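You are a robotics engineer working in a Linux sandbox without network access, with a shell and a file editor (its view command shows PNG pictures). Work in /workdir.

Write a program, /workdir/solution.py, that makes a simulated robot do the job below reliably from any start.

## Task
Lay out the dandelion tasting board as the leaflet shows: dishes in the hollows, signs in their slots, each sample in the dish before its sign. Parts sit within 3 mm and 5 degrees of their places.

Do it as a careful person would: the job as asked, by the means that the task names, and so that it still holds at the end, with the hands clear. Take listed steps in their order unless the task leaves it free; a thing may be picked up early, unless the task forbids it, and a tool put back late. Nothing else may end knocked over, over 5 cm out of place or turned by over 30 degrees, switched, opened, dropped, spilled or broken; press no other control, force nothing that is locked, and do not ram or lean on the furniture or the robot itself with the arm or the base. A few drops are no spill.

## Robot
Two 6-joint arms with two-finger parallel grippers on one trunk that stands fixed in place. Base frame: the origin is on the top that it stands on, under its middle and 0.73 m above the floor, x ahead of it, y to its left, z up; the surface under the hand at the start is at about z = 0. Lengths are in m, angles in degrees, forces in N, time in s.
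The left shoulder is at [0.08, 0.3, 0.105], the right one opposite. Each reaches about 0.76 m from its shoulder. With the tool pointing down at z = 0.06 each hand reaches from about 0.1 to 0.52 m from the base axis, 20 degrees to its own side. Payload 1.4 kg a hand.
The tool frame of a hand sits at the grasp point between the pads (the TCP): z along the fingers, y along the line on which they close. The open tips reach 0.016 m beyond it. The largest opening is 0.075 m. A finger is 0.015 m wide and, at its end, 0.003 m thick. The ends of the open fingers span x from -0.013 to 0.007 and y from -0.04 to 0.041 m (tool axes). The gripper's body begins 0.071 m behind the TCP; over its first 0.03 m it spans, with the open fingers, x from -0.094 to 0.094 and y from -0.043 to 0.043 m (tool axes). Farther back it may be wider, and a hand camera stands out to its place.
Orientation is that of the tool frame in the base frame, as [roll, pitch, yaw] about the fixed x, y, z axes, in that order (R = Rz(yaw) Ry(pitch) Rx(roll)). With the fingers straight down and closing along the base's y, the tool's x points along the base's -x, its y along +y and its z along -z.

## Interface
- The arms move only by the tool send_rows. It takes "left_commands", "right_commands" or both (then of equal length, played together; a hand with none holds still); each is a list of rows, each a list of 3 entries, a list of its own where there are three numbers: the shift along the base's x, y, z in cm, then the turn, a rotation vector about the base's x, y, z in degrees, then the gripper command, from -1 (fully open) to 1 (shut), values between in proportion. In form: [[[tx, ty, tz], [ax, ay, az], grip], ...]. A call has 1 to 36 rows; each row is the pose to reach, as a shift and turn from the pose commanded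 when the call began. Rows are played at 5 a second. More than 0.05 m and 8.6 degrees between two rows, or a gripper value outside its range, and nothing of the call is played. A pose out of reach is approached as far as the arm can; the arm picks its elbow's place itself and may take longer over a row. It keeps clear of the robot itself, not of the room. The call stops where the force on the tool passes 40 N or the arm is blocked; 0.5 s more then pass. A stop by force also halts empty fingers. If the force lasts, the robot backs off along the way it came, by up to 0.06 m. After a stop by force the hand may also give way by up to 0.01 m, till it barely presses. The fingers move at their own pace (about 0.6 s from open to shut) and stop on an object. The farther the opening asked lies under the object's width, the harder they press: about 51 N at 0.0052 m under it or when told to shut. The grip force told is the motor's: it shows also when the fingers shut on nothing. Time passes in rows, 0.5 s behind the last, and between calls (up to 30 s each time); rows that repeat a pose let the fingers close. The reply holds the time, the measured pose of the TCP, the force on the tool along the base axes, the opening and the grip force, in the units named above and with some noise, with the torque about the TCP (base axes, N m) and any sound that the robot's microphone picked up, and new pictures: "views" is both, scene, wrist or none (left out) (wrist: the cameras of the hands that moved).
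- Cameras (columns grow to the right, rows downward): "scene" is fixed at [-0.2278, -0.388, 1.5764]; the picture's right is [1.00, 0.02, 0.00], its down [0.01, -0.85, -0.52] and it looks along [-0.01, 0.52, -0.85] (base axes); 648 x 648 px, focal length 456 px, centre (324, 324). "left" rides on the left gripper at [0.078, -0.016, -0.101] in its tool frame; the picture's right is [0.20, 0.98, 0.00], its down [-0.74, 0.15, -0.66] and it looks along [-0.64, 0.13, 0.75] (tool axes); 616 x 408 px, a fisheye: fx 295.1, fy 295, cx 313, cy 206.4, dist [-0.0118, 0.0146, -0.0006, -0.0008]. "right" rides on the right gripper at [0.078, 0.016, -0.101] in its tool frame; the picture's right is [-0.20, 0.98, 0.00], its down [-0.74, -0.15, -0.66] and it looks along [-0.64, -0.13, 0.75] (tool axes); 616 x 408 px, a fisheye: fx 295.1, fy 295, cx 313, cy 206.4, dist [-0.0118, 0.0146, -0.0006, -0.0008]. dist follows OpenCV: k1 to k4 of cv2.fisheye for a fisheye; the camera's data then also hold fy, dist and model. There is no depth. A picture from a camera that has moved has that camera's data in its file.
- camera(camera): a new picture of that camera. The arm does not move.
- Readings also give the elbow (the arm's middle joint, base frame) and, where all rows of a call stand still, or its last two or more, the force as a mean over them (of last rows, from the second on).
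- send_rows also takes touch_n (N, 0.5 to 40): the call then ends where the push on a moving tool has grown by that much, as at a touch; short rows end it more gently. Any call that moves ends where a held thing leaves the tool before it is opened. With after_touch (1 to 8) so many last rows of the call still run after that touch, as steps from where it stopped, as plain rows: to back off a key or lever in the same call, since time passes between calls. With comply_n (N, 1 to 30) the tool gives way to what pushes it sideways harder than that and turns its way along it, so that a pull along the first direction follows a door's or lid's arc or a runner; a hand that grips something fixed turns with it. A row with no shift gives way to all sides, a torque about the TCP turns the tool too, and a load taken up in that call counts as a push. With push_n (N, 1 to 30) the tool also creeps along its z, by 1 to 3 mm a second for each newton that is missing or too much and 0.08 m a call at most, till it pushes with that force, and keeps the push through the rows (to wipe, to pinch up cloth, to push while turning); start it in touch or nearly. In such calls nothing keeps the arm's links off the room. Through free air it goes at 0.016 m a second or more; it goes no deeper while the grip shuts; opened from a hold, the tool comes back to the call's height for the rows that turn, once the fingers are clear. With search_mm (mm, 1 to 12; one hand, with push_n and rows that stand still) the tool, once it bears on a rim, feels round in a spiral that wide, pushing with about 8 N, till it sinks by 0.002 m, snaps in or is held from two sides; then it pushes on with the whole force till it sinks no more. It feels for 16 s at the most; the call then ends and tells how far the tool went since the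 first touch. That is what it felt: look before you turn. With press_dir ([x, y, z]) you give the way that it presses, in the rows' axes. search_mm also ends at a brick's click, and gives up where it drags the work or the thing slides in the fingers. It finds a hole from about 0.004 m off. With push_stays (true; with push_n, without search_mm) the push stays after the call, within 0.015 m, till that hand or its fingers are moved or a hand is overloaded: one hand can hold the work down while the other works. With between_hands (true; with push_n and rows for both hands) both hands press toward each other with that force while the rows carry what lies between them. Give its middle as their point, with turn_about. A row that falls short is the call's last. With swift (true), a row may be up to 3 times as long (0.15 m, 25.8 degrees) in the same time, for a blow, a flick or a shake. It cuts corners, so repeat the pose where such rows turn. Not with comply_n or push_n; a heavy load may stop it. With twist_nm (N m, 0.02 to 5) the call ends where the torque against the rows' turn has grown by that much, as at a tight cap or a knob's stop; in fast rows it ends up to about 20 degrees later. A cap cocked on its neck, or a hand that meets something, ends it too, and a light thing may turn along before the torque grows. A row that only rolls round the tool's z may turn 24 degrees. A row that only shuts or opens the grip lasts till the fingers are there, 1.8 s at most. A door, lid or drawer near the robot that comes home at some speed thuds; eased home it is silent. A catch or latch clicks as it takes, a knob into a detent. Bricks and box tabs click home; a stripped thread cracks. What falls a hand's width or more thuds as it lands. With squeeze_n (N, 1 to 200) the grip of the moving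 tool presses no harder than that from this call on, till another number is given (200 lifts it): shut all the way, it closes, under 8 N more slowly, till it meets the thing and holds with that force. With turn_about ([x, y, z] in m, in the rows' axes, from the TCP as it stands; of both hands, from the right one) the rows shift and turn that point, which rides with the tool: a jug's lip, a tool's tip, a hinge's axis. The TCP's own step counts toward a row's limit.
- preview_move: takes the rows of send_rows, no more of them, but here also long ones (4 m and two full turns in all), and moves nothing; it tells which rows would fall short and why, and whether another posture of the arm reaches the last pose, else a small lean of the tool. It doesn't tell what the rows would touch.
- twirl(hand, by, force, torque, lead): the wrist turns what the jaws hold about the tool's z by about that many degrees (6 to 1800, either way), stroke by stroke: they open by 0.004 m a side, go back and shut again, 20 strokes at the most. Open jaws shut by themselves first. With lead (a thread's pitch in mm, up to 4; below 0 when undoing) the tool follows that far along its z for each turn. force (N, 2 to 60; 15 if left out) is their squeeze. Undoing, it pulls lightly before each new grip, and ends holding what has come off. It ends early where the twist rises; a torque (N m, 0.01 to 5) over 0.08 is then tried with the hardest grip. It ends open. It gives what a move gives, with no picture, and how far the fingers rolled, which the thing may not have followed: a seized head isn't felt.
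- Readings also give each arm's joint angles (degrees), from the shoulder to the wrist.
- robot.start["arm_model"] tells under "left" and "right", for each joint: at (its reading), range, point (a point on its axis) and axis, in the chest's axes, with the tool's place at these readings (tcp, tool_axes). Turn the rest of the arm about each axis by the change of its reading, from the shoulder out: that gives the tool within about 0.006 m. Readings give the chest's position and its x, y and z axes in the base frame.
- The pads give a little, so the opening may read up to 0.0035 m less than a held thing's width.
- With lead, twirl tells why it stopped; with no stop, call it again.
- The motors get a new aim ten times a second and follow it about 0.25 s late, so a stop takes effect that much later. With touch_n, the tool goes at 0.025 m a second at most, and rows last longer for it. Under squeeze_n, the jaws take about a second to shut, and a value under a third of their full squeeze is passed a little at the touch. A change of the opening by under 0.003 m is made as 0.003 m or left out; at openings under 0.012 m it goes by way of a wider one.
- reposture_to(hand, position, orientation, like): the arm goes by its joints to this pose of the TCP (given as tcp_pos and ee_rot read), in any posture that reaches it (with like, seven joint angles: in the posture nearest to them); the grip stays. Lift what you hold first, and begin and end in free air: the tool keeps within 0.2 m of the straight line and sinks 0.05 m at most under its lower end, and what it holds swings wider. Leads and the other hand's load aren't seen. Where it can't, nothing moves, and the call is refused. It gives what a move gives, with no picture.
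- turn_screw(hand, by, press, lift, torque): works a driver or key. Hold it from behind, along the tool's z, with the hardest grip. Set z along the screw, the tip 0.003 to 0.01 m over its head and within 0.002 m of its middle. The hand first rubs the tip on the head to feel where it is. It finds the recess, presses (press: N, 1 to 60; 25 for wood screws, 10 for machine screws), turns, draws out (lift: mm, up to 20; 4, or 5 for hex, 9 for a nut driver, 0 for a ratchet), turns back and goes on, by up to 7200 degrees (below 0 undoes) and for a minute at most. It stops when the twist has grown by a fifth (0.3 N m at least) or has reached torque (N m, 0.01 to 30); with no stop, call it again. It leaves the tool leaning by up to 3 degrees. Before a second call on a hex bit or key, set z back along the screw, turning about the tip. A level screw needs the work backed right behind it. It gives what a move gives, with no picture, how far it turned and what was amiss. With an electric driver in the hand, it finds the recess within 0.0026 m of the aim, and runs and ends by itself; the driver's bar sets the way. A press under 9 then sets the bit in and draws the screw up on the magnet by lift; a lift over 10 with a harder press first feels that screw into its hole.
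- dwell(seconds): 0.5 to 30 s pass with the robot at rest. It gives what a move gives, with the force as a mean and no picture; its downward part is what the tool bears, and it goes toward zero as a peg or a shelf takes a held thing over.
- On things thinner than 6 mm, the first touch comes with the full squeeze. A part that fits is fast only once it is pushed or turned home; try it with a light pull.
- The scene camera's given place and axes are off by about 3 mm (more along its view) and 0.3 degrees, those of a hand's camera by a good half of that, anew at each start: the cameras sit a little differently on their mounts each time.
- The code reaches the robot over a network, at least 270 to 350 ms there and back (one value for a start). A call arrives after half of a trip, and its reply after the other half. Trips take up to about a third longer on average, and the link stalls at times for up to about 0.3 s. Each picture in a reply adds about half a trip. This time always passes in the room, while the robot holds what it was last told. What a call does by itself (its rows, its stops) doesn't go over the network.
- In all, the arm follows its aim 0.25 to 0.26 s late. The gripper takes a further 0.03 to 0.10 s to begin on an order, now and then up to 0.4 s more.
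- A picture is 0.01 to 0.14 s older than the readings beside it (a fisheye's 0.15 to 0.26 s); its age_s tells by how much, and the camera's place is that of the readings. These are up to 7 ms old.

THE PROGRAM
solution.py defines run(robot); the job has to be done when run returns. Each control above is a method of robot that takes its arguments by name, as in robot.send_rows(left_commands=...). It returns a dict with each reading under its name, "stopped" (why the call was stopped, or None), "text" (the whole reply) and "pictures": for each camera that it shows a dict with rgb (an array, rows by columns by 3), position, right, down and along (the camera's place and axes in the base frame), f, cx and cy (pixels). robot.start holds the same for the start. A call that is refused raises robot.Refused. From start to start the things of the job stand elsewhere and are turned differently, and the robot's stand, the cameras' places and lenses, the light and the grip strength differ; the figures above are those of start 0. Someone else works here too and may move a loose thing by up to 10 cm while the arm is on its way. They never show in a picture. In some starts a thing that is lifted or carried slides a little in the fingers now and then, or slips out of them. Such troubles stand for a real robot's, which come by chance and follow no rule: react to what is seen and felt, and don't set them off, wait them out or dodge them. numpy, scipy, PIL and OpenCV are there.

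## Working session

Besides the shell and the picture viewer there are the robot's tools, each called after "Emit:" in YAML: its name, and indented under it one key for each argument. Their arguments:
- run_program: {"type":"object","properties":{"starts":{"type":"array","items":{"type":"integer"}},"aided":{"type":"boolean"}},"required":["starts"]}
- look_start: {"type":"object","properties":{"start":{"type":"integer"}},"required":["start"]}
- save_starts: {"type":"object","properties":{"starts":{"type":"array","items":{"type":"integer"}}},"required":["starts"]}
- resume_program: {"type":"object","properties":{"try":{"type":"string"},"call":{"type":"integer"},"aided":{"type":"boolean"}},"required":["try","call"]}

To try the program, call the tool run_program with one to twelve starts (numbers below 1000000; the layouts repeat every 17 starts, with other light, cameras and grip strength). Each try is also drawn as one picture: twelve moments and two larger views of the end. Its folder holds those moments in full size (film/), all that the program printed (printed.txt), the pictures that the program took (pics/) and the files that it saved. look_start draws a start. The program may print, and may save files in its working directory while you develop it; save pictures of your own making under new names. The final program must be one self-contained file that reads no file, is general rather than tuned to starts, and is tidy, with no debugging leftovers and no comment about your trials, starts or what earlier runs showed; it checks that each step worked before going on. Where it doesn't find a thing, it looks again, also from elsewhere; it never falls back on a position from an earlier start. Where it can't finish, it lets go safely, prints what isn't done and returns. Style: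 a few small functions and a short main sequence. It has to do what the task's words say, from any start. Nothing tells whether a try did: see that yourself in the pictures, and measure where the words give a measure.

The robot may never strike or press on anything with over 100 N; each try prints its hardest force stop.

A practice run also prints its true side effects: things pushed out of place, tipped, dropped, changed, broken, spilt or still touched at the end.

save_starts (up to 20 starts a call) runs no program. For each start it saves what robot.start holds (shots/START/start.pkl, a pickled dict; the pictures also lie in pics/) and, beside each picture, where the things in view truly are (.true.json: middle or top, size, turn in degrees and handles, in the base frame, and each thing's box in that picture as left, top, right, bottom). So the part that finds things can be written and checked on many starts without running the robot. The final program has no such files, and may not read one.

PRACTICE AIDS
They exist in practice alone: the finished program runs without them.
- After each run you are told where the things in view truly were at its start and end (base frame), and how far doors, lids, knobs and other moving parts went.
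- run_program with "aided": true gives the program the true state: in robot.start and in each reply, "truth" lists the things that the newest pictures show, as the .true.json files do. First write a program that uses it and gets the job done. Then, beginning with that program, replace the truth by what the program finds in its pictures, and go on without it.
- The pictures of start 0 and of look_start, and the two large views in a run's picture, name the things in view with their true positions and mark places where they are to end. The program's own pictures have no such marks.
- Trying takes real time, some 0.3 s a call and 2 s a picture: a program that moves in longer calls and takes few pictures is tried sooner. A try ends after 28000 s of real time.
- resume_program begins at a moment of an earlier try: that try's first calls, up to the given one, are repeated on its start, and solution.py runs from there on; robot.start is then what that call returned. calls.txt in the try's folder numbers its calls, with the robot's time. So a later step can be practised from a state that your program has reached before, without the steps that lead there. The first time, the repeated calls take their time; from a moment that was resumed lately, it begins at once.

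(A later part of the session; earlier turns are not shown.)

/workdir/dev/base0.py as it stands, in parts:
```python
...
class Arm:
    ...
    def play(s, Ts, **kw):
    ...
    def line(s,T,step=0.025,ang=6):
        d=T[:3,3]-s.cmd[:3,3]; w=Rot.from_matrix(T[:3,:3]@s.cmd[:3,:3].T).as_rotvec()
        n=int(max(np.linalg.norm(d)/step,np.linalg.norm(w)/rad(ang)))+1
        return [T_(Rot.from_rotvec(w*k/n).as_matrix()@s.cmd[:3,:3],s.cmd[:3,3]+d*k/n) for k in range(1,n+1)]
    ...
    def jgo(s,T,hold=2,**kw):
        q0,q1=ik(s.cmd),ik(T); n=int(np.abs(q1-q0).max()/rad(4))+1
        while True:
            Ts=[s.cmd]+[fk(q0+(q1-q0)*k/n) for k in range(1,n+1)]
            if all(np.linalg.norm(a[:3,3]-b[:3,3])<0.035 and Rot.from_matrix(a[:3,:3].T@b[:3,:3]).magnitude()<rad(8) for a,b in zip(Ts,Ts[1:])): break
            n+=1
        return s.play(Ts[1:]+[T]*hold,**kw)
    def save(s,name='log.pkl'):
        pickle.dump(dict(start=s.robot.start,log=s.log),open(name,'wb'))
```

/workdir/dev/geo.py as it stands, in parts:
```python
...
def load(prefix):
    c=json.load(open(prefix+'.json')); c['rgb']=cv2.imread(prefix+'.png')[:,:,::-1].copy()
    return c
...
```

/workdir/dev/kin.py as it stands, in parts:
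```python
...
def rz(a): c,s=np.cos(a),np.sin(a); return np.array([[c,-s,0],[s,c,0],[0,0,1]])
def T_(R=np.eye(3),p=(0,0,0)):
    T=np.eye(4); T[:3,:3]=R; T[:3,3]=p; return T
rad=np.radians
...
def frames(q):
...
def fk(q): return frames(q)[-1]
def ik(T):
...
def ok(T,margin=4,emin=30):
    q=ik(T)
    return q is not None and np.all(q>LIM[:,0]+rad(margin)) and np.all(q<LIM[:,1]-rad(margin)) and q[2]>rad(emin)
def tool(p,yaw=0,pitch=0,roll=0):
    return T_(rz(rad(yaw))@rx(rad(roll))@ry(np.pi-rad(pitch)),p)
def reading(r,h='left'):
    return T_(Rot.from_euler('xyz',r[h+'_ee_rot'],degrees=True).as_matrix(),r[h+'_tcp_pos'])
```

View /workdir/dev/m.png

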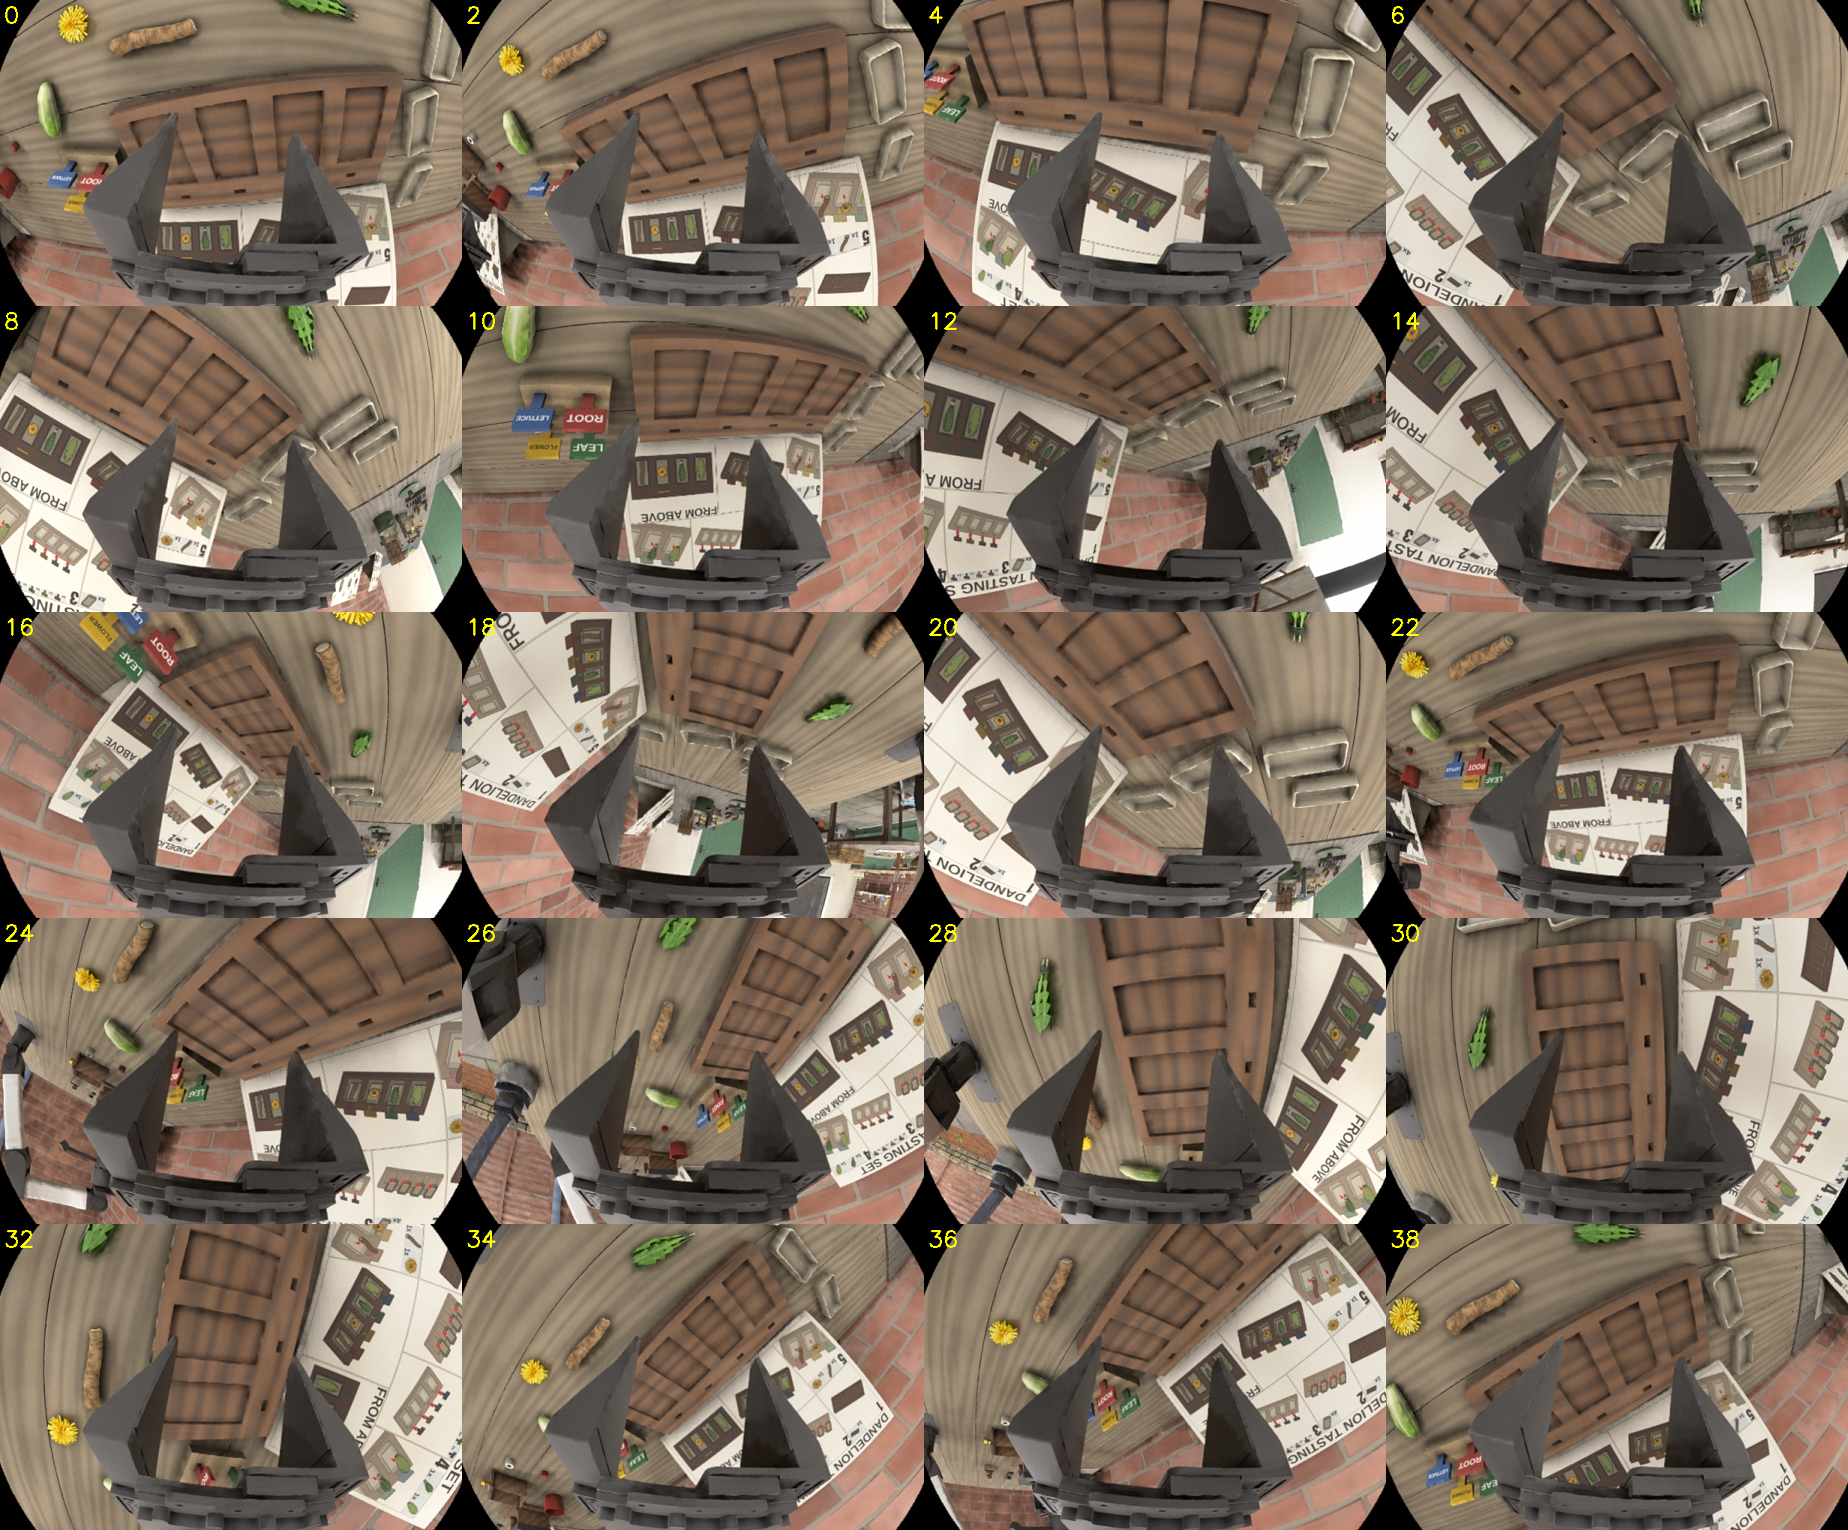

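```bash
cd /workdir/dev && cat > vis.py <<'E'
import cv2, pickle
from kin import *
np.set_printoptions(precision=3,suppress=True,linewidth=170)
inv=np.linalg.inv
def app(T,P): return np.asarray(P)@T[:3,:3].T+T[:3,3]
def camT(c): 
    R=Rot.from_matrix(np.array([c['right'],c['down'],c['along']]).T).as_matrix()
    return T_(R,c['position'])
def px(c,q):
    r=np.hypot(q[...,0],q[...,1]); th=np.arctan2(r,q[...,2]); k=c['dist']; t=th*th
    s=th*(1+t*(k[0]+t*(k[1]+t*(k[2]+t*k[3]))))/np.maximum(r,1e-9)
    return np.stack([c['f']*q[...,0]*s+c['cx'],c['fy']*q[...,1]*s+c['cy']],-1)
def ray(c,uv):
    uv=np.asarray(uv,float); m=np.stack([(uv[...,0]-c['cx'])/c['f'],(uv[...,1]-c['cy'])/c['fy']],-1); d=np.linalg.norm(m,axis=-1); th=d.copy(); k=c['dist']
    for _ in range(5):
        t=th*th; th=d/(1+t*(k[0]+t*(k[1]+t*(k[2]+t*k[3]))))
    return np.concatenate([m*(np.sin(th)/np.maximum(d,1e-9))[...,None],np.cos(th)[...,None]],-1)
def ortho(c,CO,x0,x1,y0,y1,z,res):
    "rows: x from x1 down to x0; cols: y from y1 to y0"
    X,Y=np.meshgrid(np.arange(x1,x0,-res),np.arange(y1,y0,-res),indexing='ij')
    m=px(c,app(CO,np.stack([X,Y,np.full_like(X,z)],-1))).astype(np.float32)
    return cv2.remap(c['rgb'],m[...,0],m[...,1],cv2.INTER_CUBIC)
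def logs(p): return pickle.load(open(p,'rb'))
def ex(d): return T_(Rot.from_rotvec(d[3:]).as_matrix(),d[:3])
def lg(T): return np.r_[T[:3,3],Rot.from_matrix(T[:3,:3]).as_rotvec()]
E
python3 - <<'E'
from vis import *
L=logs('../runs/005_start1/log.pkl')['log']
B=T_(rz(rad(4)),(0.428,0.309,0.026))
ims=[]
for i in (4,30,0,28):
    c=L[i]['r']['pictures']['left']
    im=ortho(c,inv(camT(c))@B,-0.11,0.11,-0.2,0.2,0,0.0005)
    for y in np.arange(-0.16,0.17,0.04): cv2.line(im,(int((0.2-y)*2000),0),(int((0.2-y)*2000),10),(255,255,0),1)
    cv2.rectangle(im,(60,50),(740,390),(0,255,255),1)
    ims.append(im)
cv2.imwrite('m.png',np.vstack([np.hstack(ims[:2]),np.hstack(ims[2:])])[:,:,::-1])
E
```

```text
(no output)
```

View /workdir/dev/m.png

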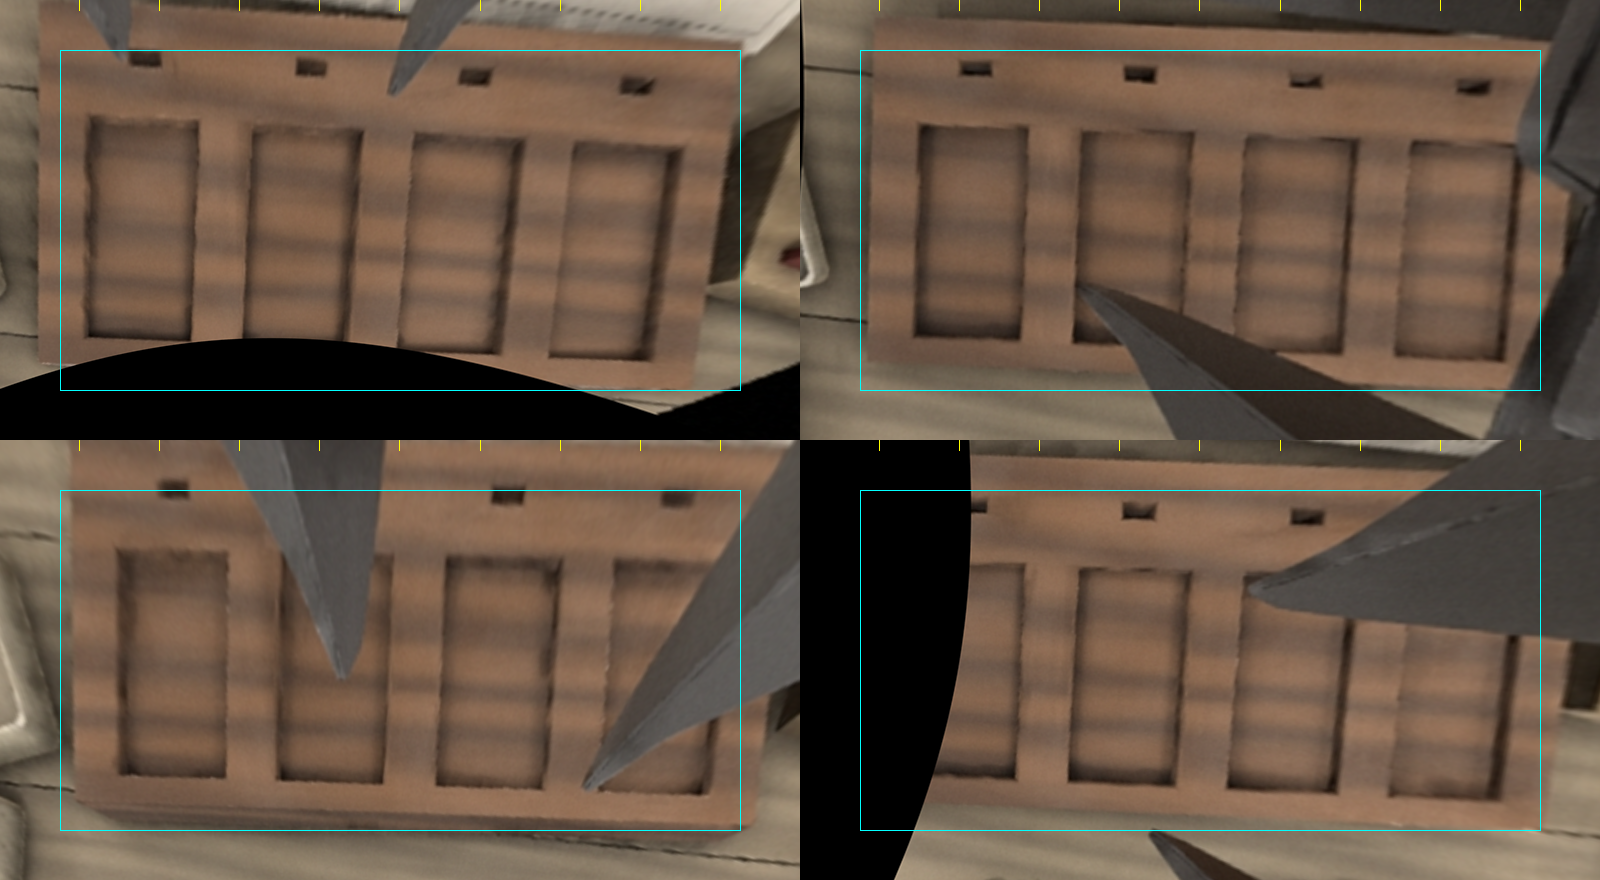

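```bash
cd /workdir/dev && python3 - <<'E'
from vis import *
ims=[]
for s in (1,3):
    L=logs(f'../runs/005_start{s}/log.pkl')['log']
    A=np.array([e['r']['pictures']['left']['rgb'] for e in L]).astype(np.float32)
    sd=A.std(0).mean(-1); m=A.mean(0)
    ims.append(np.hstack([m.astype(np.uint8),cv2.cvtColor(np.clip(sd*5,0,255).astype(np.uint8),cv2.COLOR_GRAY2RGB)]))
im=cv2.resize(np.vstack(ims),None,fx=1.5,fy=1.5)
cv2.imwrite('m.png',im[:,:,::-1])
E
```

```text
(no output)
```

View /workdir/dev/m.png

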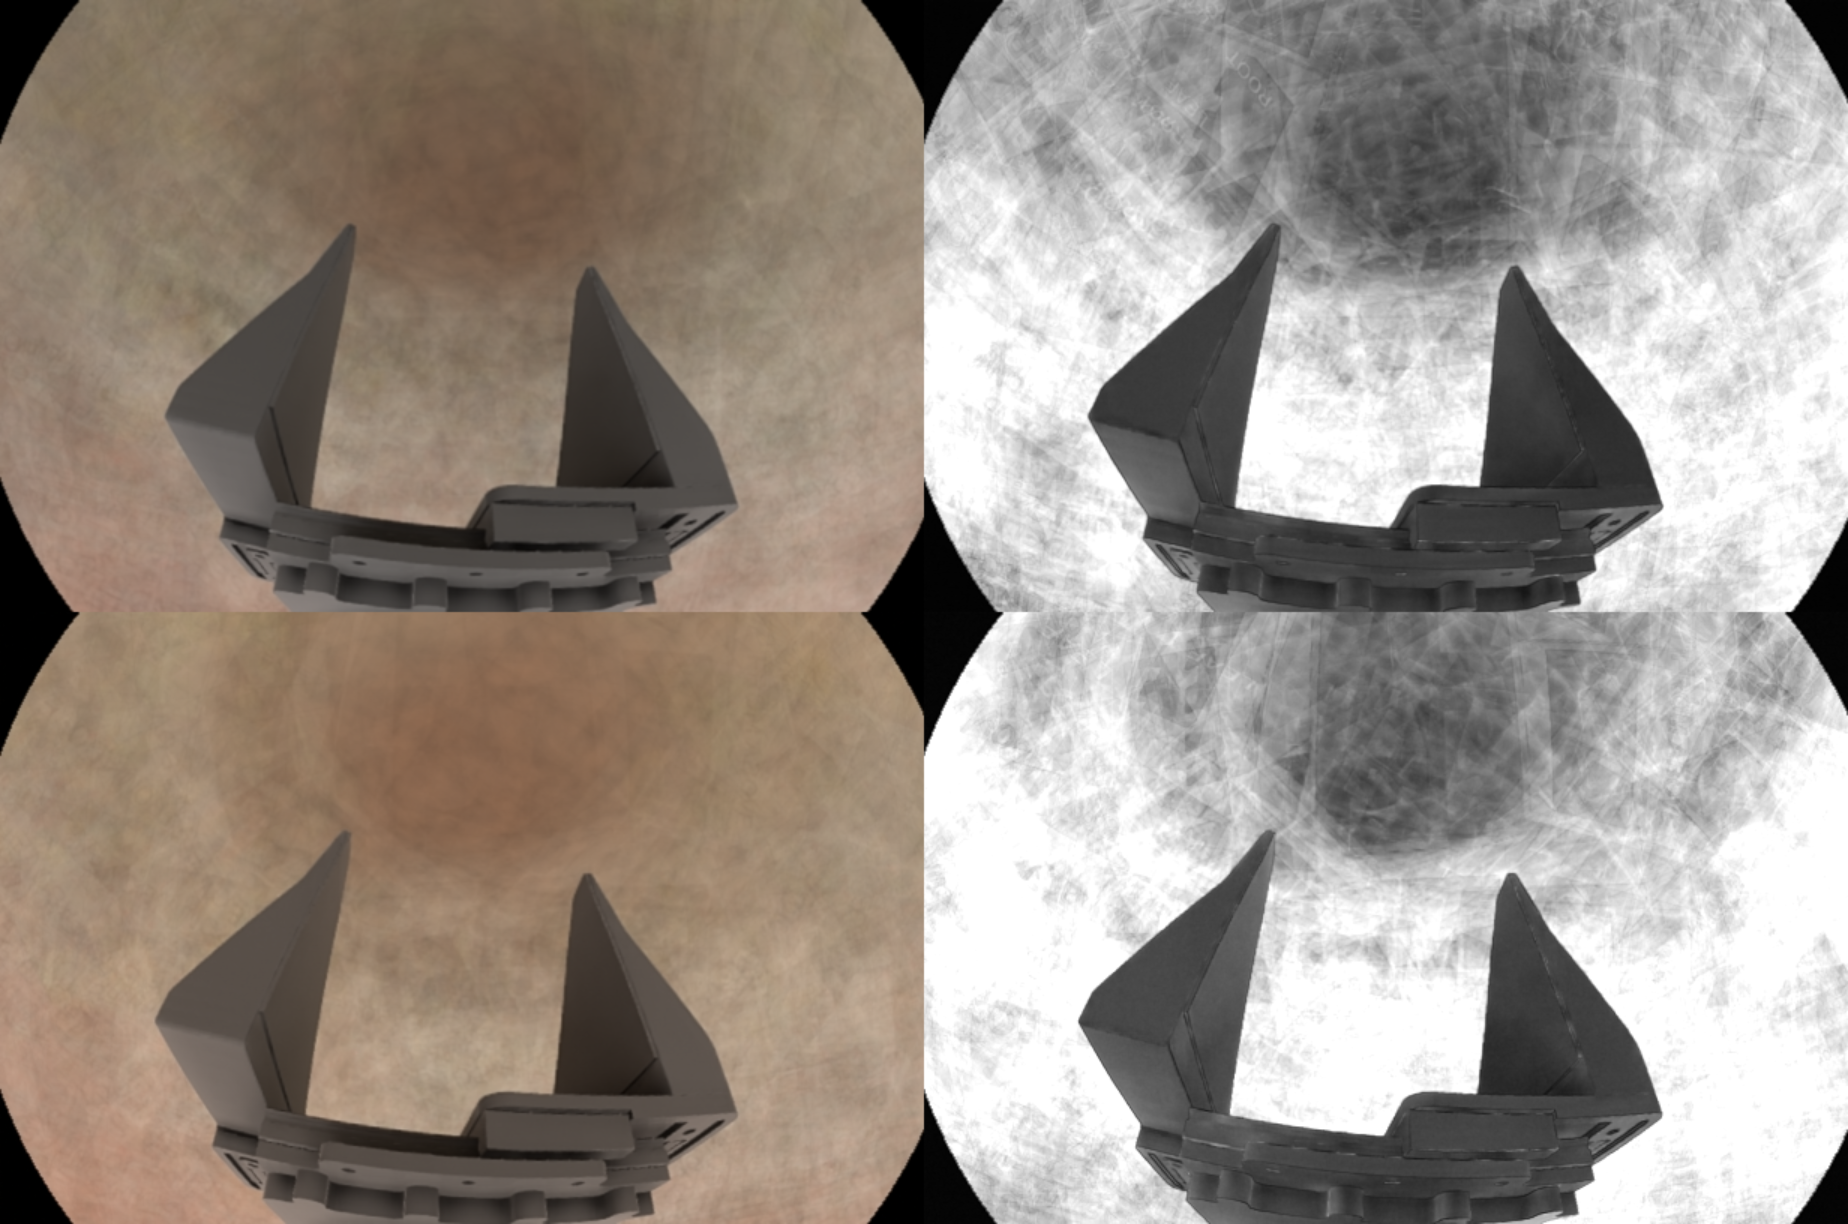

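```bash
cd /workdir/dev && cat > bfit.py <<'E'
from vis import *
from scipy.ndimage import gaussian_filter1d
def prep(c):
    if 'lum' in c: return c
    f=cv2.GaussianBlur(c['rgb'].astype(np.float32),(0,0),0.7)+4
    c['lum']=np.log(f.mean(-1)); c['red']=np.log(f[...,0]/f[...,1])
    m=np.zeros(f.shape[:2],np.uint8); cv2.circle(m,(313,206),316,1,-1)
    for poly in ([(238,144),(226,144),(196,180),(112,250),(100,275),(140,350),(140,408),(450,408),(452,365),(497,336),(480,280),(396,170),(382,170),(365,320),(320,322),(308,342),(212,332)],): cv2.fillPoly(m,[np.array(poly)],0)
    m[:2]=0; m[-2:]=0; m[:,:2]=0; m[:,-2:]=0
    c['free']=m; return c
def seg(a,b,n_in,step,trim=0.002):
    a,b=np.array(a,float),np.array(b,float); L=np.linalg.norm(b-a); t=(b-a)/L; n=max(int((L-2*trim)/step)+1,2)
    P=a+t*np.linspace(trim,L-trim,n)[:,None]
    return np.hstack([P,np.tile(t,(n,1)),np.tile(n_in,(n,1))])
def rect(cx,cy,hx,hy,z,step):
    return [seg((cx+s*hx,cy-hy,z),(cx+s*hx,cy+hy,z),(-s,0,0),step) for s in (-1,1)]+[seg((cx-hx,cy+s*hy,z),(cx+hx,cy+s*hy,z),(0,-s,0),step) for s in (-1,1)]
G=dict(hx=-0.018,hl=0.053,hw=0.027,sx=0.062,sl=0.004,sw=0.008)
def board_model(eye):
    out=[]
    for k,e in enumerate(rect(0,0,0.085,0.17,0,0.006)):
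        if (eye-e[0,:3])@e[0,6:]<0: e[:,2]=-0.026
        out.append(('red',1,e,f'o{k}'))
    for y in (-0.12,-0.04,0.04,0.12):
        out+=[('lum',-1,e,f'h{k}') for k,e in enumerate(rect(G['hx'],y,G['hl'],G['hw'],0,0.005))]
        out+=[('lum',-1,e,f's{k}') for k,e in enumerate(rect(G['sx'],y,G['sl'],G['sw'],0,0.002))]
    return out
def samp(im,uv): 
    return cv2.remap(im,uv[...,0].astype(np.float32),uv[...,1].astype(np.float32),cv2.INTER_LINEAR)
def measure(c,CO,model,rng):
    res=[]
    for ch,pol,E,tag in model:
        q=app(CO,E[:,:3]); u=px(c,q); t=px(c,q+1e-4*E[:,3:6]@CO[:3,:3].T)-u; w=px(c,q+1e-4*E[:,6:9]@CO[:3,:3].T)-u
        n=np.stack([-t[:,1],t[:,0]],1); n/=np.linalg.norm(n,axis=1)[:,None]; n*=np.sign((n*w).sum(1))[:,None]
        s=np.arange(-rng-2,rng+2.01,0.5); g=u[:,None]+s[None,:,None]*n[:,None]
        prof=samp(c[ch],g); free=samp(c['free'].astype(np.float32),g)>0.99
        d=pol*(prof[:,4:]-prof[:,:-4]); d[~(free[:,4:]&free[:,:-4])]=0; s=s[2:-2]
        d=gaussian_filter1d(d,0.8,axis=0)
        k=np.clip(np.argmax(d*np.exp(-0.5*(s/(rng*0.8))**2),1),1,len(s)-2); i=np.arange(len(k))
        a,b,e=d[i,k-1],d[i,k],d[i,k+1]; off=s[k]+0.25*np.clip((a-e)/np.minimum(a-2*b+e,-1e-6),-2,2)
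        good=(b>(0.03 if ch=='red' else 0.06))&free[:,len(s)//2+2]
        res.append((E[good,:3],(u+off[:,None]*n)[good],n[good],np.minimum(b[good]/(0.1 if ch=='red' else 0.25),1),[tag]*good.sum(),E[good,6:9]))
    return [np.concatenate([r[i] for r in res]) for i in range(6)]
def solve(c,CO,P,U,N,W,scale,prior=None):
    for it in range(5):
        f=lambda T:((px(c,app(T,P))-U)*N).sum(1)
        r=f(CO); J=np.stack([(f(CO@ex(np.eye(6)[k]*1e-5))-r)/1e-5 for k in range(6)],1)
        w=W/(1+(r/scale)**2)**2
        H=J.T@(J*w[:,None])
        CO=CO@ex(-np.linalg.solve(H+np.diag([1e5]*3+[1e3]*3),J.T@(w*r)))
    return CO,r,H
def fit(c,CO,rngs=(24,16,10,6,4,3,2)):
    prep(c)
    for rng in rngs:
        P,U,N,W,tag,NI=measure(c,CO,board_model(inv(CO)[:3,3]),rng)
        CO,r,H=solve(c,CO,P,U,N,W,max(rng*0.6,1.2))
    return CO,r,H,(P,U,N,W,tag,NI)
def draw(c,CO,model,sc=2,col=(0,255,0),im=None):
    if im is None: im=cv2.resize(c['rgb'],None,fx=sc,fy=sc,interpolation=cv2.INTER_CUBIC)
    for m in model:
        for u in px(c,app(CO,m[2][:,:3])): cv2.circle(im,tuple(int(v) for v in np.round((u+0.5)*sc-0.5)),1,col,-1)
    return im
E
cat > t1.py <<'E'
from bfit import *
out={}
for s,B in ((1,T_(rz(rad(4)),(0.428,0.309,0.026))),(3,T_(rz(rad(-4)),(0.362,0.366,0.026)))):
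    L=logs(f'../runs/005_start{s}/log.pkl')['log']; out[s]=[]
    for i,e in enumerate(L):
        c=e['r']['pictures']['left']; best=None
        for d in [(0,0,0,0,0,0)]+[np.random.default_rng(k).normal(0,1,6)*[0.002,0.002,0.002,0.04,0.04,0.04] for k in range(6)]:
            CO,r,H,M=fit(c,ex(np.array(d,float))@inv(camT(c))@B)
            sc=(M[3]*(np.abs(r)<1)).sum()
            if best is None or sc>best[0]: best=(sc,CO,r,H,M)
        sc,CO,r,H,M=best
        Ct=B@inv(CO); Tr=reading(e['r']); Tt=Ct@inv(camT(c))@Tr
        if i%3==0: print(s,i,len(r),int(sc),'%.2f'%np.median(np.abs(r)),(Tt-Tr)[:3,3]*1000,np.degrees(lg(inv(Tr)@Tt)[3:]),np.degrees(ik(Tr)).round())
        out[s].append(dict(CO=CO,H=H,M=M,r=r,sc=sc,Tr=Tr,C=camT(c),B=B,c={k:v for k,v in c.items() if k not in('lum','red','free')},cmd=e['cmd']))
pickle.dump(out,open('fits.pkl','wb'))
E
time python3 t1.py
```

```text
1 0 406 309 0.40 [-0.968  1.661  0.208] [ 0.365  4.13  -2.571] [  6.   9.  96.  73.  90. -14.]
1 3 442 338 0.35 [-2.773 -5.903 -3.752] [ 1.611  3.908 -2.995] [-12.   9.  93.  65.  80. -29.]
1 6 278 200 0.39 [  1.684 -10.472  -0.849] [-1.971  4.612 -2.275] [-24.  13.  85.  74.  89.  18.]
1 9 440 321 0.38 [-0.272  2.98  -3.284] [-2.912  3.714 -2.008] [13. 20. 71. 77. 97. 24.]
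1 12 333 252 0.31 [ 2.404  0.971 -1.626] [-3.663  1.23   0.32 ] [ 14.  10.  90.  77. 126.  59.]
1 15 348 275 0.27 [ 4.022  7.96  -9.413] [-4.692 -0.235 -0.41 ] [ 27.  -9. 114.  51. 113.  79.]
1 18 302 201 0.42 [ 1.784  1.882 -6.116] [-3.955 -1.731  0.34 ] [ 12.  10.  83.  78. 121.  98.]
1 21 384 307 0.37 [  2.038 -12.483  -4.261] [ 0.22   4.167 -4.362] [-34.   0.  89.  73.  66.  -8.]
1 24 341 265 0.39 [-3.15  -0.856 -3.182] [ 3.14   2.237 -4.319] [ -6.   8.  96.  68.  66. -63.]
1 27 288 226 0.41 [-1.513  5.373 -7.313] [ 4.643 -0.378 -3.06 ] [  11.  -10.  101.   75.   86. -100.]
1 30 382 261 0.56 [ 0.096  4.238 -4.527] [ 4.355 -0.132 -0.383] [  9.   9.  92.  68. 116. -95.]
1 33 306 256 0.37 [ 3.26  12.925 -1.33 ] [ 3.069  3.678 -1.111] [ 42. -12. 116.  66. 106. -47.]
1 36 390 305 0.41 [-1.897  4.614 -7.684] [ 3.052  3.527 -2.218] [ 14. -16. 108.  64.  94. -51.]
1 39 494 358 0.32 [ 3.282  9.633 -2.398] [-1.055  4.343 -0.846] [ 37.  -6.  94.  83. 110.  -0.]
1 42 406 295 0.31 [  2.169 -14.05    0.624] [ 3.391  1.346 -4.566] [-42.  25.  76.  84.  59. -71.]
3 0 357 274 0.44 [ 0.845  3.148 -2.726] [ 0.769  2.589 -1.646] [ 11.  -3. 109.  56.  94. -17.]
3 3 281 212 0.44 [4.993 5.578 0.28 ] [ 2.487  1.539 -0.851] [ 34.  -2. 113.  73. 114. -51.]
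3 6 404 307 0.29 [ 2.573 -4.697  0.803] [ 1.406  2.144 -1.824] [-24.  -1. 106.  73.  84. -20.]
3 9 382 309 0.30 [ 1.286 -2.752 -3.187] [ 1.605  1.843 -2.367] [-10. -15. 114.  60.  71. -38.]
3 12 366 256 0.43 [ 1.687 -2.914 -1.125] [ 2.591  0.573 -2.465] [-18.  13.  83.  78.  77. -65.]
3 15 355 283 0.30 [  5.29  -10.116  -1.01 ] [ 2.078 -1.506 -2.795] [ -48.    7.   99.   72.   63. -104.]
3 18 355 264 0.37 [ 0.492 -1.758 -1.802] [ 2.598  0.094 -2.218] [-10. -10. 109.  73.  82. -79.]
3 21 392 293 0.39 [ 3.169  1.545 -0.442] [ 2.371  0.511 -0.932] [ 10.   3. 103.  81. 114. -65.]
3 24 159 96 0.46 [ 8.701  4.803 -3.615] [ 2.501  4.203 -0.397] [ 31.  32.  72.  83. 112. -30.]
3 27 402 289 0.42 [ 0.422 -0.471 -0.9  ] [-1.315  2.298 -1.274] [ -3.   4.  83.  83. 100.  30.]
3 30 487 319 0.48 [ 1.949  0.706 -4.654] [-3.079  0.342 -1.764] [ -0. -12.  96.  80.  87.  78.]
3 33 289 201 0.44 [-0.106 -2.291 -2.191] [-2.659  0.371 -1.268] [-14. -14. 105.  80. 104.  84.]
3 36 388 287 0.35 [ 0.831  4.81  -3.571] [-2.855  0.084 -1.773] [ 11. -17. 117.  70.  94.  82.]
3 39 220 159 0.36 [ 2.476 -7.072 -4.02 ] [-2.264  2.099 -1.707] [-38. -24. 125.  56.  93.  59.]
3 42 359 298 0.31 [ 3.8   -4.989  2.492] [ 0.069  3.162 -1.624] [-27.   5.  97.  78.  90.   8.]
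real	0m40.430s
user	0m40.359s
sys	0m0.252s
```

```bash
cd /workdir/dev && cat > t2.py <<'E'
from bfit import *
from scipy.optimize import least_squares
F=pickle.load(open('fits.pkl','rb'))
# signed residuals per edge class in mm, split by wall visibility
for s in F:
    acc={}
    for f in F[s]:
        P,U,N,W,tag,NI=f['M']; c=f['c']; CO=f['CO']; eye=inv(CO)[:3,3]
        k=((px(c,app(CO,P+NI*1e-3))-px(c,app(CO,P)))*N).sum(1)
        vis=((eye-P)*NI).sum(1)>0
        for t,v,r,kk in zip(tag,vis,f['r'],k):
            if abs(r)<2 and kk>0.7: acc.setdefault((str(t),bool(v)),[]).append(-r/kk)
    print(s,'inward mm:',' '.join(f'{t}{"v" if v else "h"}:{np.median(a):.2f}' for (t,v),a in sorted(acc.items())))
def grav(q):
    Fr=frames(q); ms=[(1,1.2,(0,0,0.13)),(2,1.0,(-0.04,0,0.12)),(3,0.45,(0,0,0.04)),(4,0.4,(0,0,0.01)),(5,0.7,(0.01,0,0.07))]
    ax=[-Fr[0][:3,2],Fr[1][:3,1],Fr[2][:3,1],Fr[3][:3,1],-Fr[4][:3,0],-Fr[5][:3,2]]
    return np.array([sum(np.cross(app(Fr[k],p)-Fr[j][:3,3],[0,0,-9.8*m])@ax[j] for k,m,p in ms if k>=j) for j in range(6)])
for s in F:
    fs=[f for f in F[s] if f['sc']>150]
    X=np.mean([inv(f['Tr'])@f['C'] for f in fs],0); X[:3,:3]=Rot.from_matrix(X[:3,:3]).as_matrix()
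    qs=np.array([ik(f['C']@inv(X)) for f in fs]); g=np.array([grav(q) for q in qs])
    lag=np.array([np.sign(ik(f['cmd'][-1])-ik(f['cmd'][-4] if len(f['cmd'])>3 else f['cmd'][0])) for f in fs])
    def model(x,i,use):
        q=qs[i]; dq=x[:6]+use[0]*x[6:12]*g[i]+use[1]*x[12:18]*lag[i]+use[2]*x[18:24]*(q-qs.mean(0))+use[3]*x[24:30]*np.tanh(g[i]/0.05)
        return fk(q+dq)@ex(x[30:36])@X
    def res(x,use,raw=False):
        B=fs[0]['B']@ex(np.r_[x[36:39],x[40:42]*use[4],x[39]]); out=[]
        for i,f in enumerate(fs):
            d=lg(inv(f['CO'])@inv(model(x,i,use))@B)
            if raw: 
                E=inv(model(x,i,use)@inv(X))@(B@inv(f['CO'])@inv(X)); out.append(np.r_[E[:3,3]*1000,np.degrees(lg(E)[3:])])
            else: out.append(np.linalg.cholesky(f['H']/100).T@d)
        return np.array(out) if raw else np.r_[np.ravel(out),x*3]
    for use in ([0,0,0,0,0],[1,0,0,0,0],[0,1,0,0,0],[0,0,1,0,0],[0,0,0,1,0],[1,1,1,1,1]):
        r=least_squares(res,np.zeros(42),args=(use,),loss='soft_l1'); x=r.x; e=res(x,use,True)
        print(s,use,'cost %.0f'%r.cost,'rms',np.sqrt((e**2).mean(0)))
        print('    off',np.degrees(x[:6]),'mount',x[30:33]*1000,np.degrees(x[33:36]),'B',x[36:39]*1000,np.degrees(x[39:]))
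        for k,n in enumerate(('grav','lag','scale','gsign')):
            if use[k]: print('    ',n,np.degrees(x[6+6*k:12+6*k]))
E
time python3 t2.py
```

```text
1 inward mm: h0h:-0.15 h0v:0.09 h1v:0.03 h2h:-0.46 h2v:-0.27 h3h:-0.56 h3v:-0.22 o0h:1.05 o0v:-0.23 o1v:-0.83 o2h:0.90 o2v:-0.45 o3h:0.49 o3v:-0.39 s0h:0.19 s1v:1.03 s2h:0.50 s2v:0.76 s3h:0.41 s3v:0.66
3 inward mm: h0h:-0.05 h0v:0.20 h1h:0.39 h1v:0.04 h2h:-0.42 h2v:-0.21 h3h:-0.52 h3v:-0.25 o0h:0.73 o0v:-0.26 o1v:-0.80 o2h:0.29 o2v:-0.12 o3h:-0.09 o3v:-0.63 s0h:0.15 s1v:1.08 s2h:0.41 s2v:0.73 s3h:0.50 s3v:0.59
1 [0, 0, 0, 0, 0] cost 26 rms [0.994 0.904 0.959 0.264 0.286 0.159]
    off [-0.053 -0.191  0.527  4.526  0.486  1.16 ] mount [ 0.988 -1.446 -3.537] [-0.16  -0.371 -1.157] B [-21.002   2.69    4.008] [-0.09  0.    0.  ]
1 [1, 0, 0, 0, 0] cost 18 rms [1.134 0.844 0.831 0.256 0.282 0.145]
    off [-0.064 -1.326  2.323  4.337  0.489  1.131] mount [ 0.538 -1.278 -4.55 ] [-0.102 -0.307 -1.128] B [-23.123   2.802   5.399] [-0.1  0.   0. ]
     grav [-0.     0.09  -0.224  0.347  0.118  5.327]
1 [0, 1, 0, 0, 0] cost 11 rms [1.026 0.802 0.765 0.239 0.28  0.139]
    off [-0.079  0.006  0.196  4.582  0.475  1.118] mount [ 0.842 -1.202 -1.971] [-0.082 -0.36  -1.115] B [-19.406   2.722   3.291] [-0.118  0.     0.   ]
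     lag [-0.174 -0.016  0.004 -0.02  -0.04  -0.015]
1 [0, 0, 1, 0, 0] cost 19 rms [1.127 0.816 0.84  0.252 0.277 0.162]
    off [-0.065 -0.666  0.644  4.747  0.495  1.144] mount [ 0.445 -1.31  -4.723] [-0.093 -0.319 -1.141] B [-22.454   2.714   7.097] [-0.101  0.     0.   ]
     scale [-0.125  0.401 -0.152 -0.198 -0.059 -0.017]
1 [0, 0, 0, 1, 0] cost 24 rms [1.121 1.048 0.965 0.291 0.307 0.138]
    off [-0.072 -0.074  0.304  4.374  0.477  1.134] mount [ 1.248 -1.532 -2.307] [-0.182 -0.411 -1.13 ] B [-21.242   2.761   2.093] [-0.11  0.    0.  ]
     gsign [-0.    -0.074  0.304  0.121  0.086  0.181]
1 [1, 1, 1, 1, 1] cost 5 rms [0.873 0.712 0.817 0.219 0.243 0.092]
    off [-0.13  -0.28   0.752  4.146  0.418  1.084] mount [ 0.55  -1.036 -0.447] [-0.018 -0.269 -1.081] B [-20.988   2.872  -1.746] [-0.17  -0.128  0.71 ]
     grav [ 0.     0.143 -0.161  0.514  0.003  0.42 ]
     lag [-0.159 -0.025  0.007  0.001 -0.03  -0.022]
     scale [ 0.071 -0.687 -0.045  0.003 -0.185  0.005]
     gsign [ 0.    -0.28   0.752  0.123  0.098  0.081]
3 [0, 0, 0, 0, 0] cost 24 rms [0.846 0.967 1.069 0.302 0.223 0.235]
    off [-0.034 -0.337  0.635  2.782 -0.417  0.808] mount [-0.511  0.447 -3.363] [-0.239 -0.338 -0.809] B [-15.412  -2.844   2.434] [-0.062  0.     0.   ]
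3 [1, 0, 0, 0, 0] cost 19 rms [0.833 0.769 0.969 0.261 0.231 0.214]
    off [-0.052 -1.215  1.96   2.419 -0.423  0.796] mount [-0.913  0.557 -4.8  ] [-0.198 -0.272 -0.797] B [-16.233  -2.99    3.201] [-0.082  0.     0.   ]
     grav [-0.     0.097 -0.143  0.243 -0.404  4.45 ]
3 [0, 1, 0, 0, 0] cost 11 rms [0.69  0.769 0.932 0.252 0.22  0.145]
    off [-0.075 -0.205  0.423  2.773 -0.421  0.766] mount [-0.815  0.719 -2.761] [-0.172 -0.284 -0.768] B [-14.215  -2.434   2.404] [-0.104  0.     0.   ]
     lag [-0.184  0.007 -0.028 -0.045 -0.019 -0.012]
3 [0, 0, 1, 0, 0] cost 19 rms [0.784 0.748 0.983 0.251 0.22  0.192]
    off [-0.063 -0.446  0.375  2.94  -0.405  0.791] mount [-0.941  0.512 -5.024] [-0.206 -0.216 -0.792] B [-14.821  -2.679   5.801] [-0.091  0.     0.   ]
     scale [-0.303  0.604  0.034 -0.188  0.237 -0.054]
3 [0, 0, 0, 1, 0] cost 21 rms [0.864 0.974 1.018 0.298 0.26  0.227]
    off [-0.053 -0.165  0.391  2.56  -0.437  0.788] mount [-0.376  0.441 -1.617] [-0.234 -0.343 -0.789] B [-15.205  -2.779   0.014] [-0.081  0.     0.   ]
     gsign [ 0.    -0.165  0.391  0.097  0.088  0.196]
3 [1, 1, 1, 1, 1] cost 4 rms [0.613 0.585 0.82  0.214 0.207 0.098]
    off [-0.145  0.867 -0.544  3.204 -0.476  0.709] mount [-1.122  0.917 -0.511] [-0.056 -0.151 -0.712] B [-14.586  -2.46   -0.217] [-0.176 -0.275  0.843]
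     grav [ 0.    -0.291  0.189 -0.061 -0.019  0.45 ]
     lag [-0.183 -0.029 -0.006 -0.007 -0.029 -0.005]
     scale [ 0.066  2.626 -0.068 -0.537 -0.099  0.033]
     gsign [ 0.     0.867 -0.544  0.09   0.129  0.111]
real	0m33.564s
user	0m47.915s
sys	0m0.112s
```

```bash
cd /workdir/dev && cat > t3.py <<'E'
from kin import *
import json
def rngs(v):
    return '-' if not v else f'{v[0]}..{v[-1]}'
for s in range(17):
    t={a['name']:a for a in json.load(open(f'../shots/{s}/pics/000_left.true.json'))['things']}
    b=t['tasting board']; B=T_(rz(rad(b['yaw']+90)),b['centre'][:2]+[0]); out=[]
    for n,y in (('root',-.12),('flower',-.04),('leaf',.04),('lettuce',.12)):
        th=t[n+' sign']; S=T_(rz(rad(th['yaw']+90)),th['centre'][:2]+[0]); D=B@T_(p=(0.0615,y,0)); r=[]
        for da,off in ((0,0),(-90,0.012),(90,0.0)):
            r.append(rngs([k for k in range(-20,52,2) if all(ok(P@tool((0,off,z),da,k),4,26) for P in (S,D) for z in (0.06,0.088))]))
        out.append(n+' '+' '.join(x.ljust(7) for x in r))
    print(str(s).ljust(2),'|'.join(out))
E
python3 t3.py
cat > e3.py <<'E'
def run(robot):
    a=Arm(robot)
    tr={t['name']:t for t in robot.start['truth']}
    T=tool((0.36,0.3,0.125),0,5)
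    a.r=robot.reposture_to(hand='left',position=[float(v) for v in T[:3,3]],orientation=[float(v) for v in Rot.from_matrix(T[:3,:3]).as_euler('xyz',degrees=True)])
    a.cmd=T
    def at(t): return T_(rz(rad(t['yaw']+90)),t['centre'][:2]+[0])
    def go(T,**k):
        if ok(T): a.jgo(T,views='wrist')
        else: print('skip',T[:3,3])
    S=at(tr['root sign'])
    for p,yaw,k in (((0,-0.03,0.10),0,15),((-0.04,-0.03,0.09),0,30),((-0.03,0.0,0.10),-45,20),((0,0,0.10),-90,25),((0.056,0,0.10),-90,25),((0,-0.03,0.10),45,10),((0,-0.03,0.12),-90,-15)):
        go(S@tool(p,yaw,k))
    for n in ('lettuce heart','dandelion bloom','root stick','dandelion leaf sprig'):
        p=np.array(tr[n]['centre'][:2]+[0.09]); az=np.degrees(np.arctan2(p[1]-0.3,p[0]-0.06))
        go(tool(p,az,0)); p[2]=0.055
        go(tool(p,az-60,0)); go(tool(p,az,10)); go(tool(p,az+70,0)); p[2]=0.09; go(tool(p,az+70,-10))
    D=[t for t in robot.start['truth'] if t['name']=='tasting dish']
    for t in (D[0],D[2]):
        go(at(t)@tool((0,0,0.10),0,0)); go(at(t)@tool((0,0,0.05),0,0)); go(at(t)@tool((0,0,0.05),0,20)); go(at(t)@tool((0,0,0.08),70,0))
    T=tool((0.36,0.3,0.125),0,5); go(T)
    for g in (-0.6,-0.2,0.2,0.6,1):
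        a.grip=g; a.play([T]*5,views='wrist')
    a.grip=-1
    go(tool((0.3,-0.0,0.13),0,5))
    a.save()
    R=Arm(robot,'right'); R.r=a.r
    R.go(tool((0.33,-0.25,0.15),20,12)); R.go(tool((0.3,-0.2,0.15),90,30),views='wrist')
    go(tool((0.3,-0.0,0.13),-90,5)); R.play([R.cmd],views='wrist')
    R.save('right.pkl')
E
cat kin.py base0.py e3.py > ../solution.py
```

```text
0  root 6..50   4..50   -      |flower 26..50  28..50  -      |leaf 16..50  18..36  -20..-14|lettuce 14..50  12..16  -      
1  root 6..50   4..50   -20..4 |flower 16..50  24..50  -20..-10|leaf 12..50  18..20  -20..-6|lettuce 8..50   6..6    0..0   
2  root 20..50  24..50  -20..-10|flower 40..50  -       -      |leaf 32..50  -       -      |lettuce 28..50  -       -      
3  root -6..50  -10..50 -      |flower 4..50   4..34   -      |leaf -2..50  -6..18  -      |lettuce 0..50   -       -      
4  root -2..50  -12..48 -20..10|flower 10..50  10..26  -20..0 |leaf 6..50   2..14   -8..6  |lettuce 6..50   -       -      
5  root 4..50   -20..32 -20..24|flower 14..50  -       -      |leaf 14..50  -       -      |lettuce 6..50   -6..0   -6..10 
6  root 0..50   -6..50  -      |flower 14..50  12..34  -      |leaf 4..50   2..16   -      |lettuce 4..50   4..6    -      
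7  root 0..50   -2..50  -      |flower 18..50  12..44  -      |leaf 4..50   4..24   -      |lettuce 10..50  6..12   -      
8  root 24..50  24..50  -      |flower 46..50  -       -      |leaf 34..50  44..50  -      |lettuce 36..50  36..44  -      
9  root 8..50   6..50   -      |flower 42..50  22..36  -      |leaf 16..50  10..16  -      |lettuce 40..50  -       -      
10 root 0..50   -8..48  -20..-2|flower 12..50  14..28  -20..-18|leaf 8..50   6..14   -10..4 |lettuce 6..50   -       -      
11 root 0..50   -2..50  -      |flower 16..50  12..28  -      |leaf 4..50   4..14   -      |lettuce 8..50   -       -      
12 root 42..50  26..50  -      |flower -       46..50  -      |leaf 48..50  34..48  -      |lettuce -       -       -      
13 root 6..50   -4..50  -20..10|flower 10..50  10..34  -20..0 |leaf 6..50   2..14   -10..6 |lettuce 6..50   -6..4   6..6   
14 root -2..50  -8..50  -      |flower 10..50  10..36  -      |leaf 4..50   0..18   -16..-12|lettuce 4..50   0..8    -      
15 root 0..50   -2..50  -      |flower 18..50  14..30  -      |leaf 6..50   6..14   -      |lettuce 10..50  -       -      
16 root 2..50   -12..50 -20..-2|flower 8..50   8..38   -20..-18|leaf 4..50   -2..18  -16..6 |lettuce 4..50   -2..8   -      
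```

Emit:
run_program:
  starts: [13]
  aided: true

```text
start 13: the program ran to its end; ended at 155 s after 44 calls; force stops 0; side effects: none; picture: runs/006_start13/film.png
truly, at the start (base frame, m): tasting board middle [0.426, 0.321, 0.013], turned -90.0 degrees; tasting dish middle [0.197, 0.527, 0.011], turned -116.0 degrees; lettuce sign middle [0.384, 0.041, 0.038], turned -102.0 degrees; lettuce heart middle [0.237, 0.032, 0.014], turned -8.0 degrees; tasting dish middle [0.266, 0.626, 0.011], turned -84.0 degrees; leaf sign middle [0.452, 0.088, 0.038], turned -102.0 degrees; dandelion leaf sprig middle [0.303, 0.455, 0.01], turned -93.0 degrees; tasting dish middle [0.431, 0.551, 0.011], turned -78.0 degrees; flower sign middle [0.439, 0.029, 0.038], turned -102.0 degrees; dandelion bloom middle [0.227, 0.197, 0.009], turned -99.0 degrees; tasting dish middle [0.521, 0.633, 0.011], turned -86.0 degrees; root sign middle [0.397, 0.1, 0.038], turned -102.0 degrees; root stick middle [0.288, 0.221, 0.01], turned 73.0 degrees; mill hopper middle [0.452, -0.255, 0.023], turned -90.0 degrees; grounds drawer middle [0.298, -0.246, 0.024], turned -86.0 degrees; spindle cap middle [0.377, -0.135, 0.009], turned -90.0 degrees
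truly, at the end (base frame, m): tasting board middle [0.426, 0.321, 0.013], turned -90.0 degrees; tasting dish middle [0.197, 0.527, 0.011], turned -116.0 degrees; lettuce sign middle [0.384, 0.041, 0.038], turned -102.0 degrees; lettuce heart middle [0.237, 0.032, 0.014], turned -8.0 degrees; tasting dish middle [0.266, 0.626, 0.011], turned -84.0 degrees; leaf sign middle [0.452, 0.088, 0.038], turned -102.0 degrees; dandelion leaf sprig middle [0.303, 0.455, 0.01], turned -93.0 degrees; tasting dish middle [0.431, 0.551, 0.011], turned -78.0 degrees; flower sign middle [0.439, 0.029, 0.038], turned -102.0 degrees; dandelion bloom middle [0.227, 0.197, 0.009], turned -99.0 degrees; tasting dish middle [0.521, 0.633, 0.011], turned -86.0 degrees; root sign middle [0.397, 0.1, 0.038], turned -102.0 degrees; root stick middle [0.288, 0.221, 0.01], turned 73.0 degrees; grounds drawer middle [0.298, -0.246, 0.024], turned -86.0 degrees; spacer collar middle [0.287, -0.135, 0.008], turned -90.0 degrees; sign holder middle [0.418, 0.065, 0.01], turned -102.0 degrees
skip [0.39076265 0.07065557 0.12      ]
skip [0.431 0.551 0.1  ]
skip [0.431 0.551 0.05 ]
skip [0.431 0.551 0.08 ]
```

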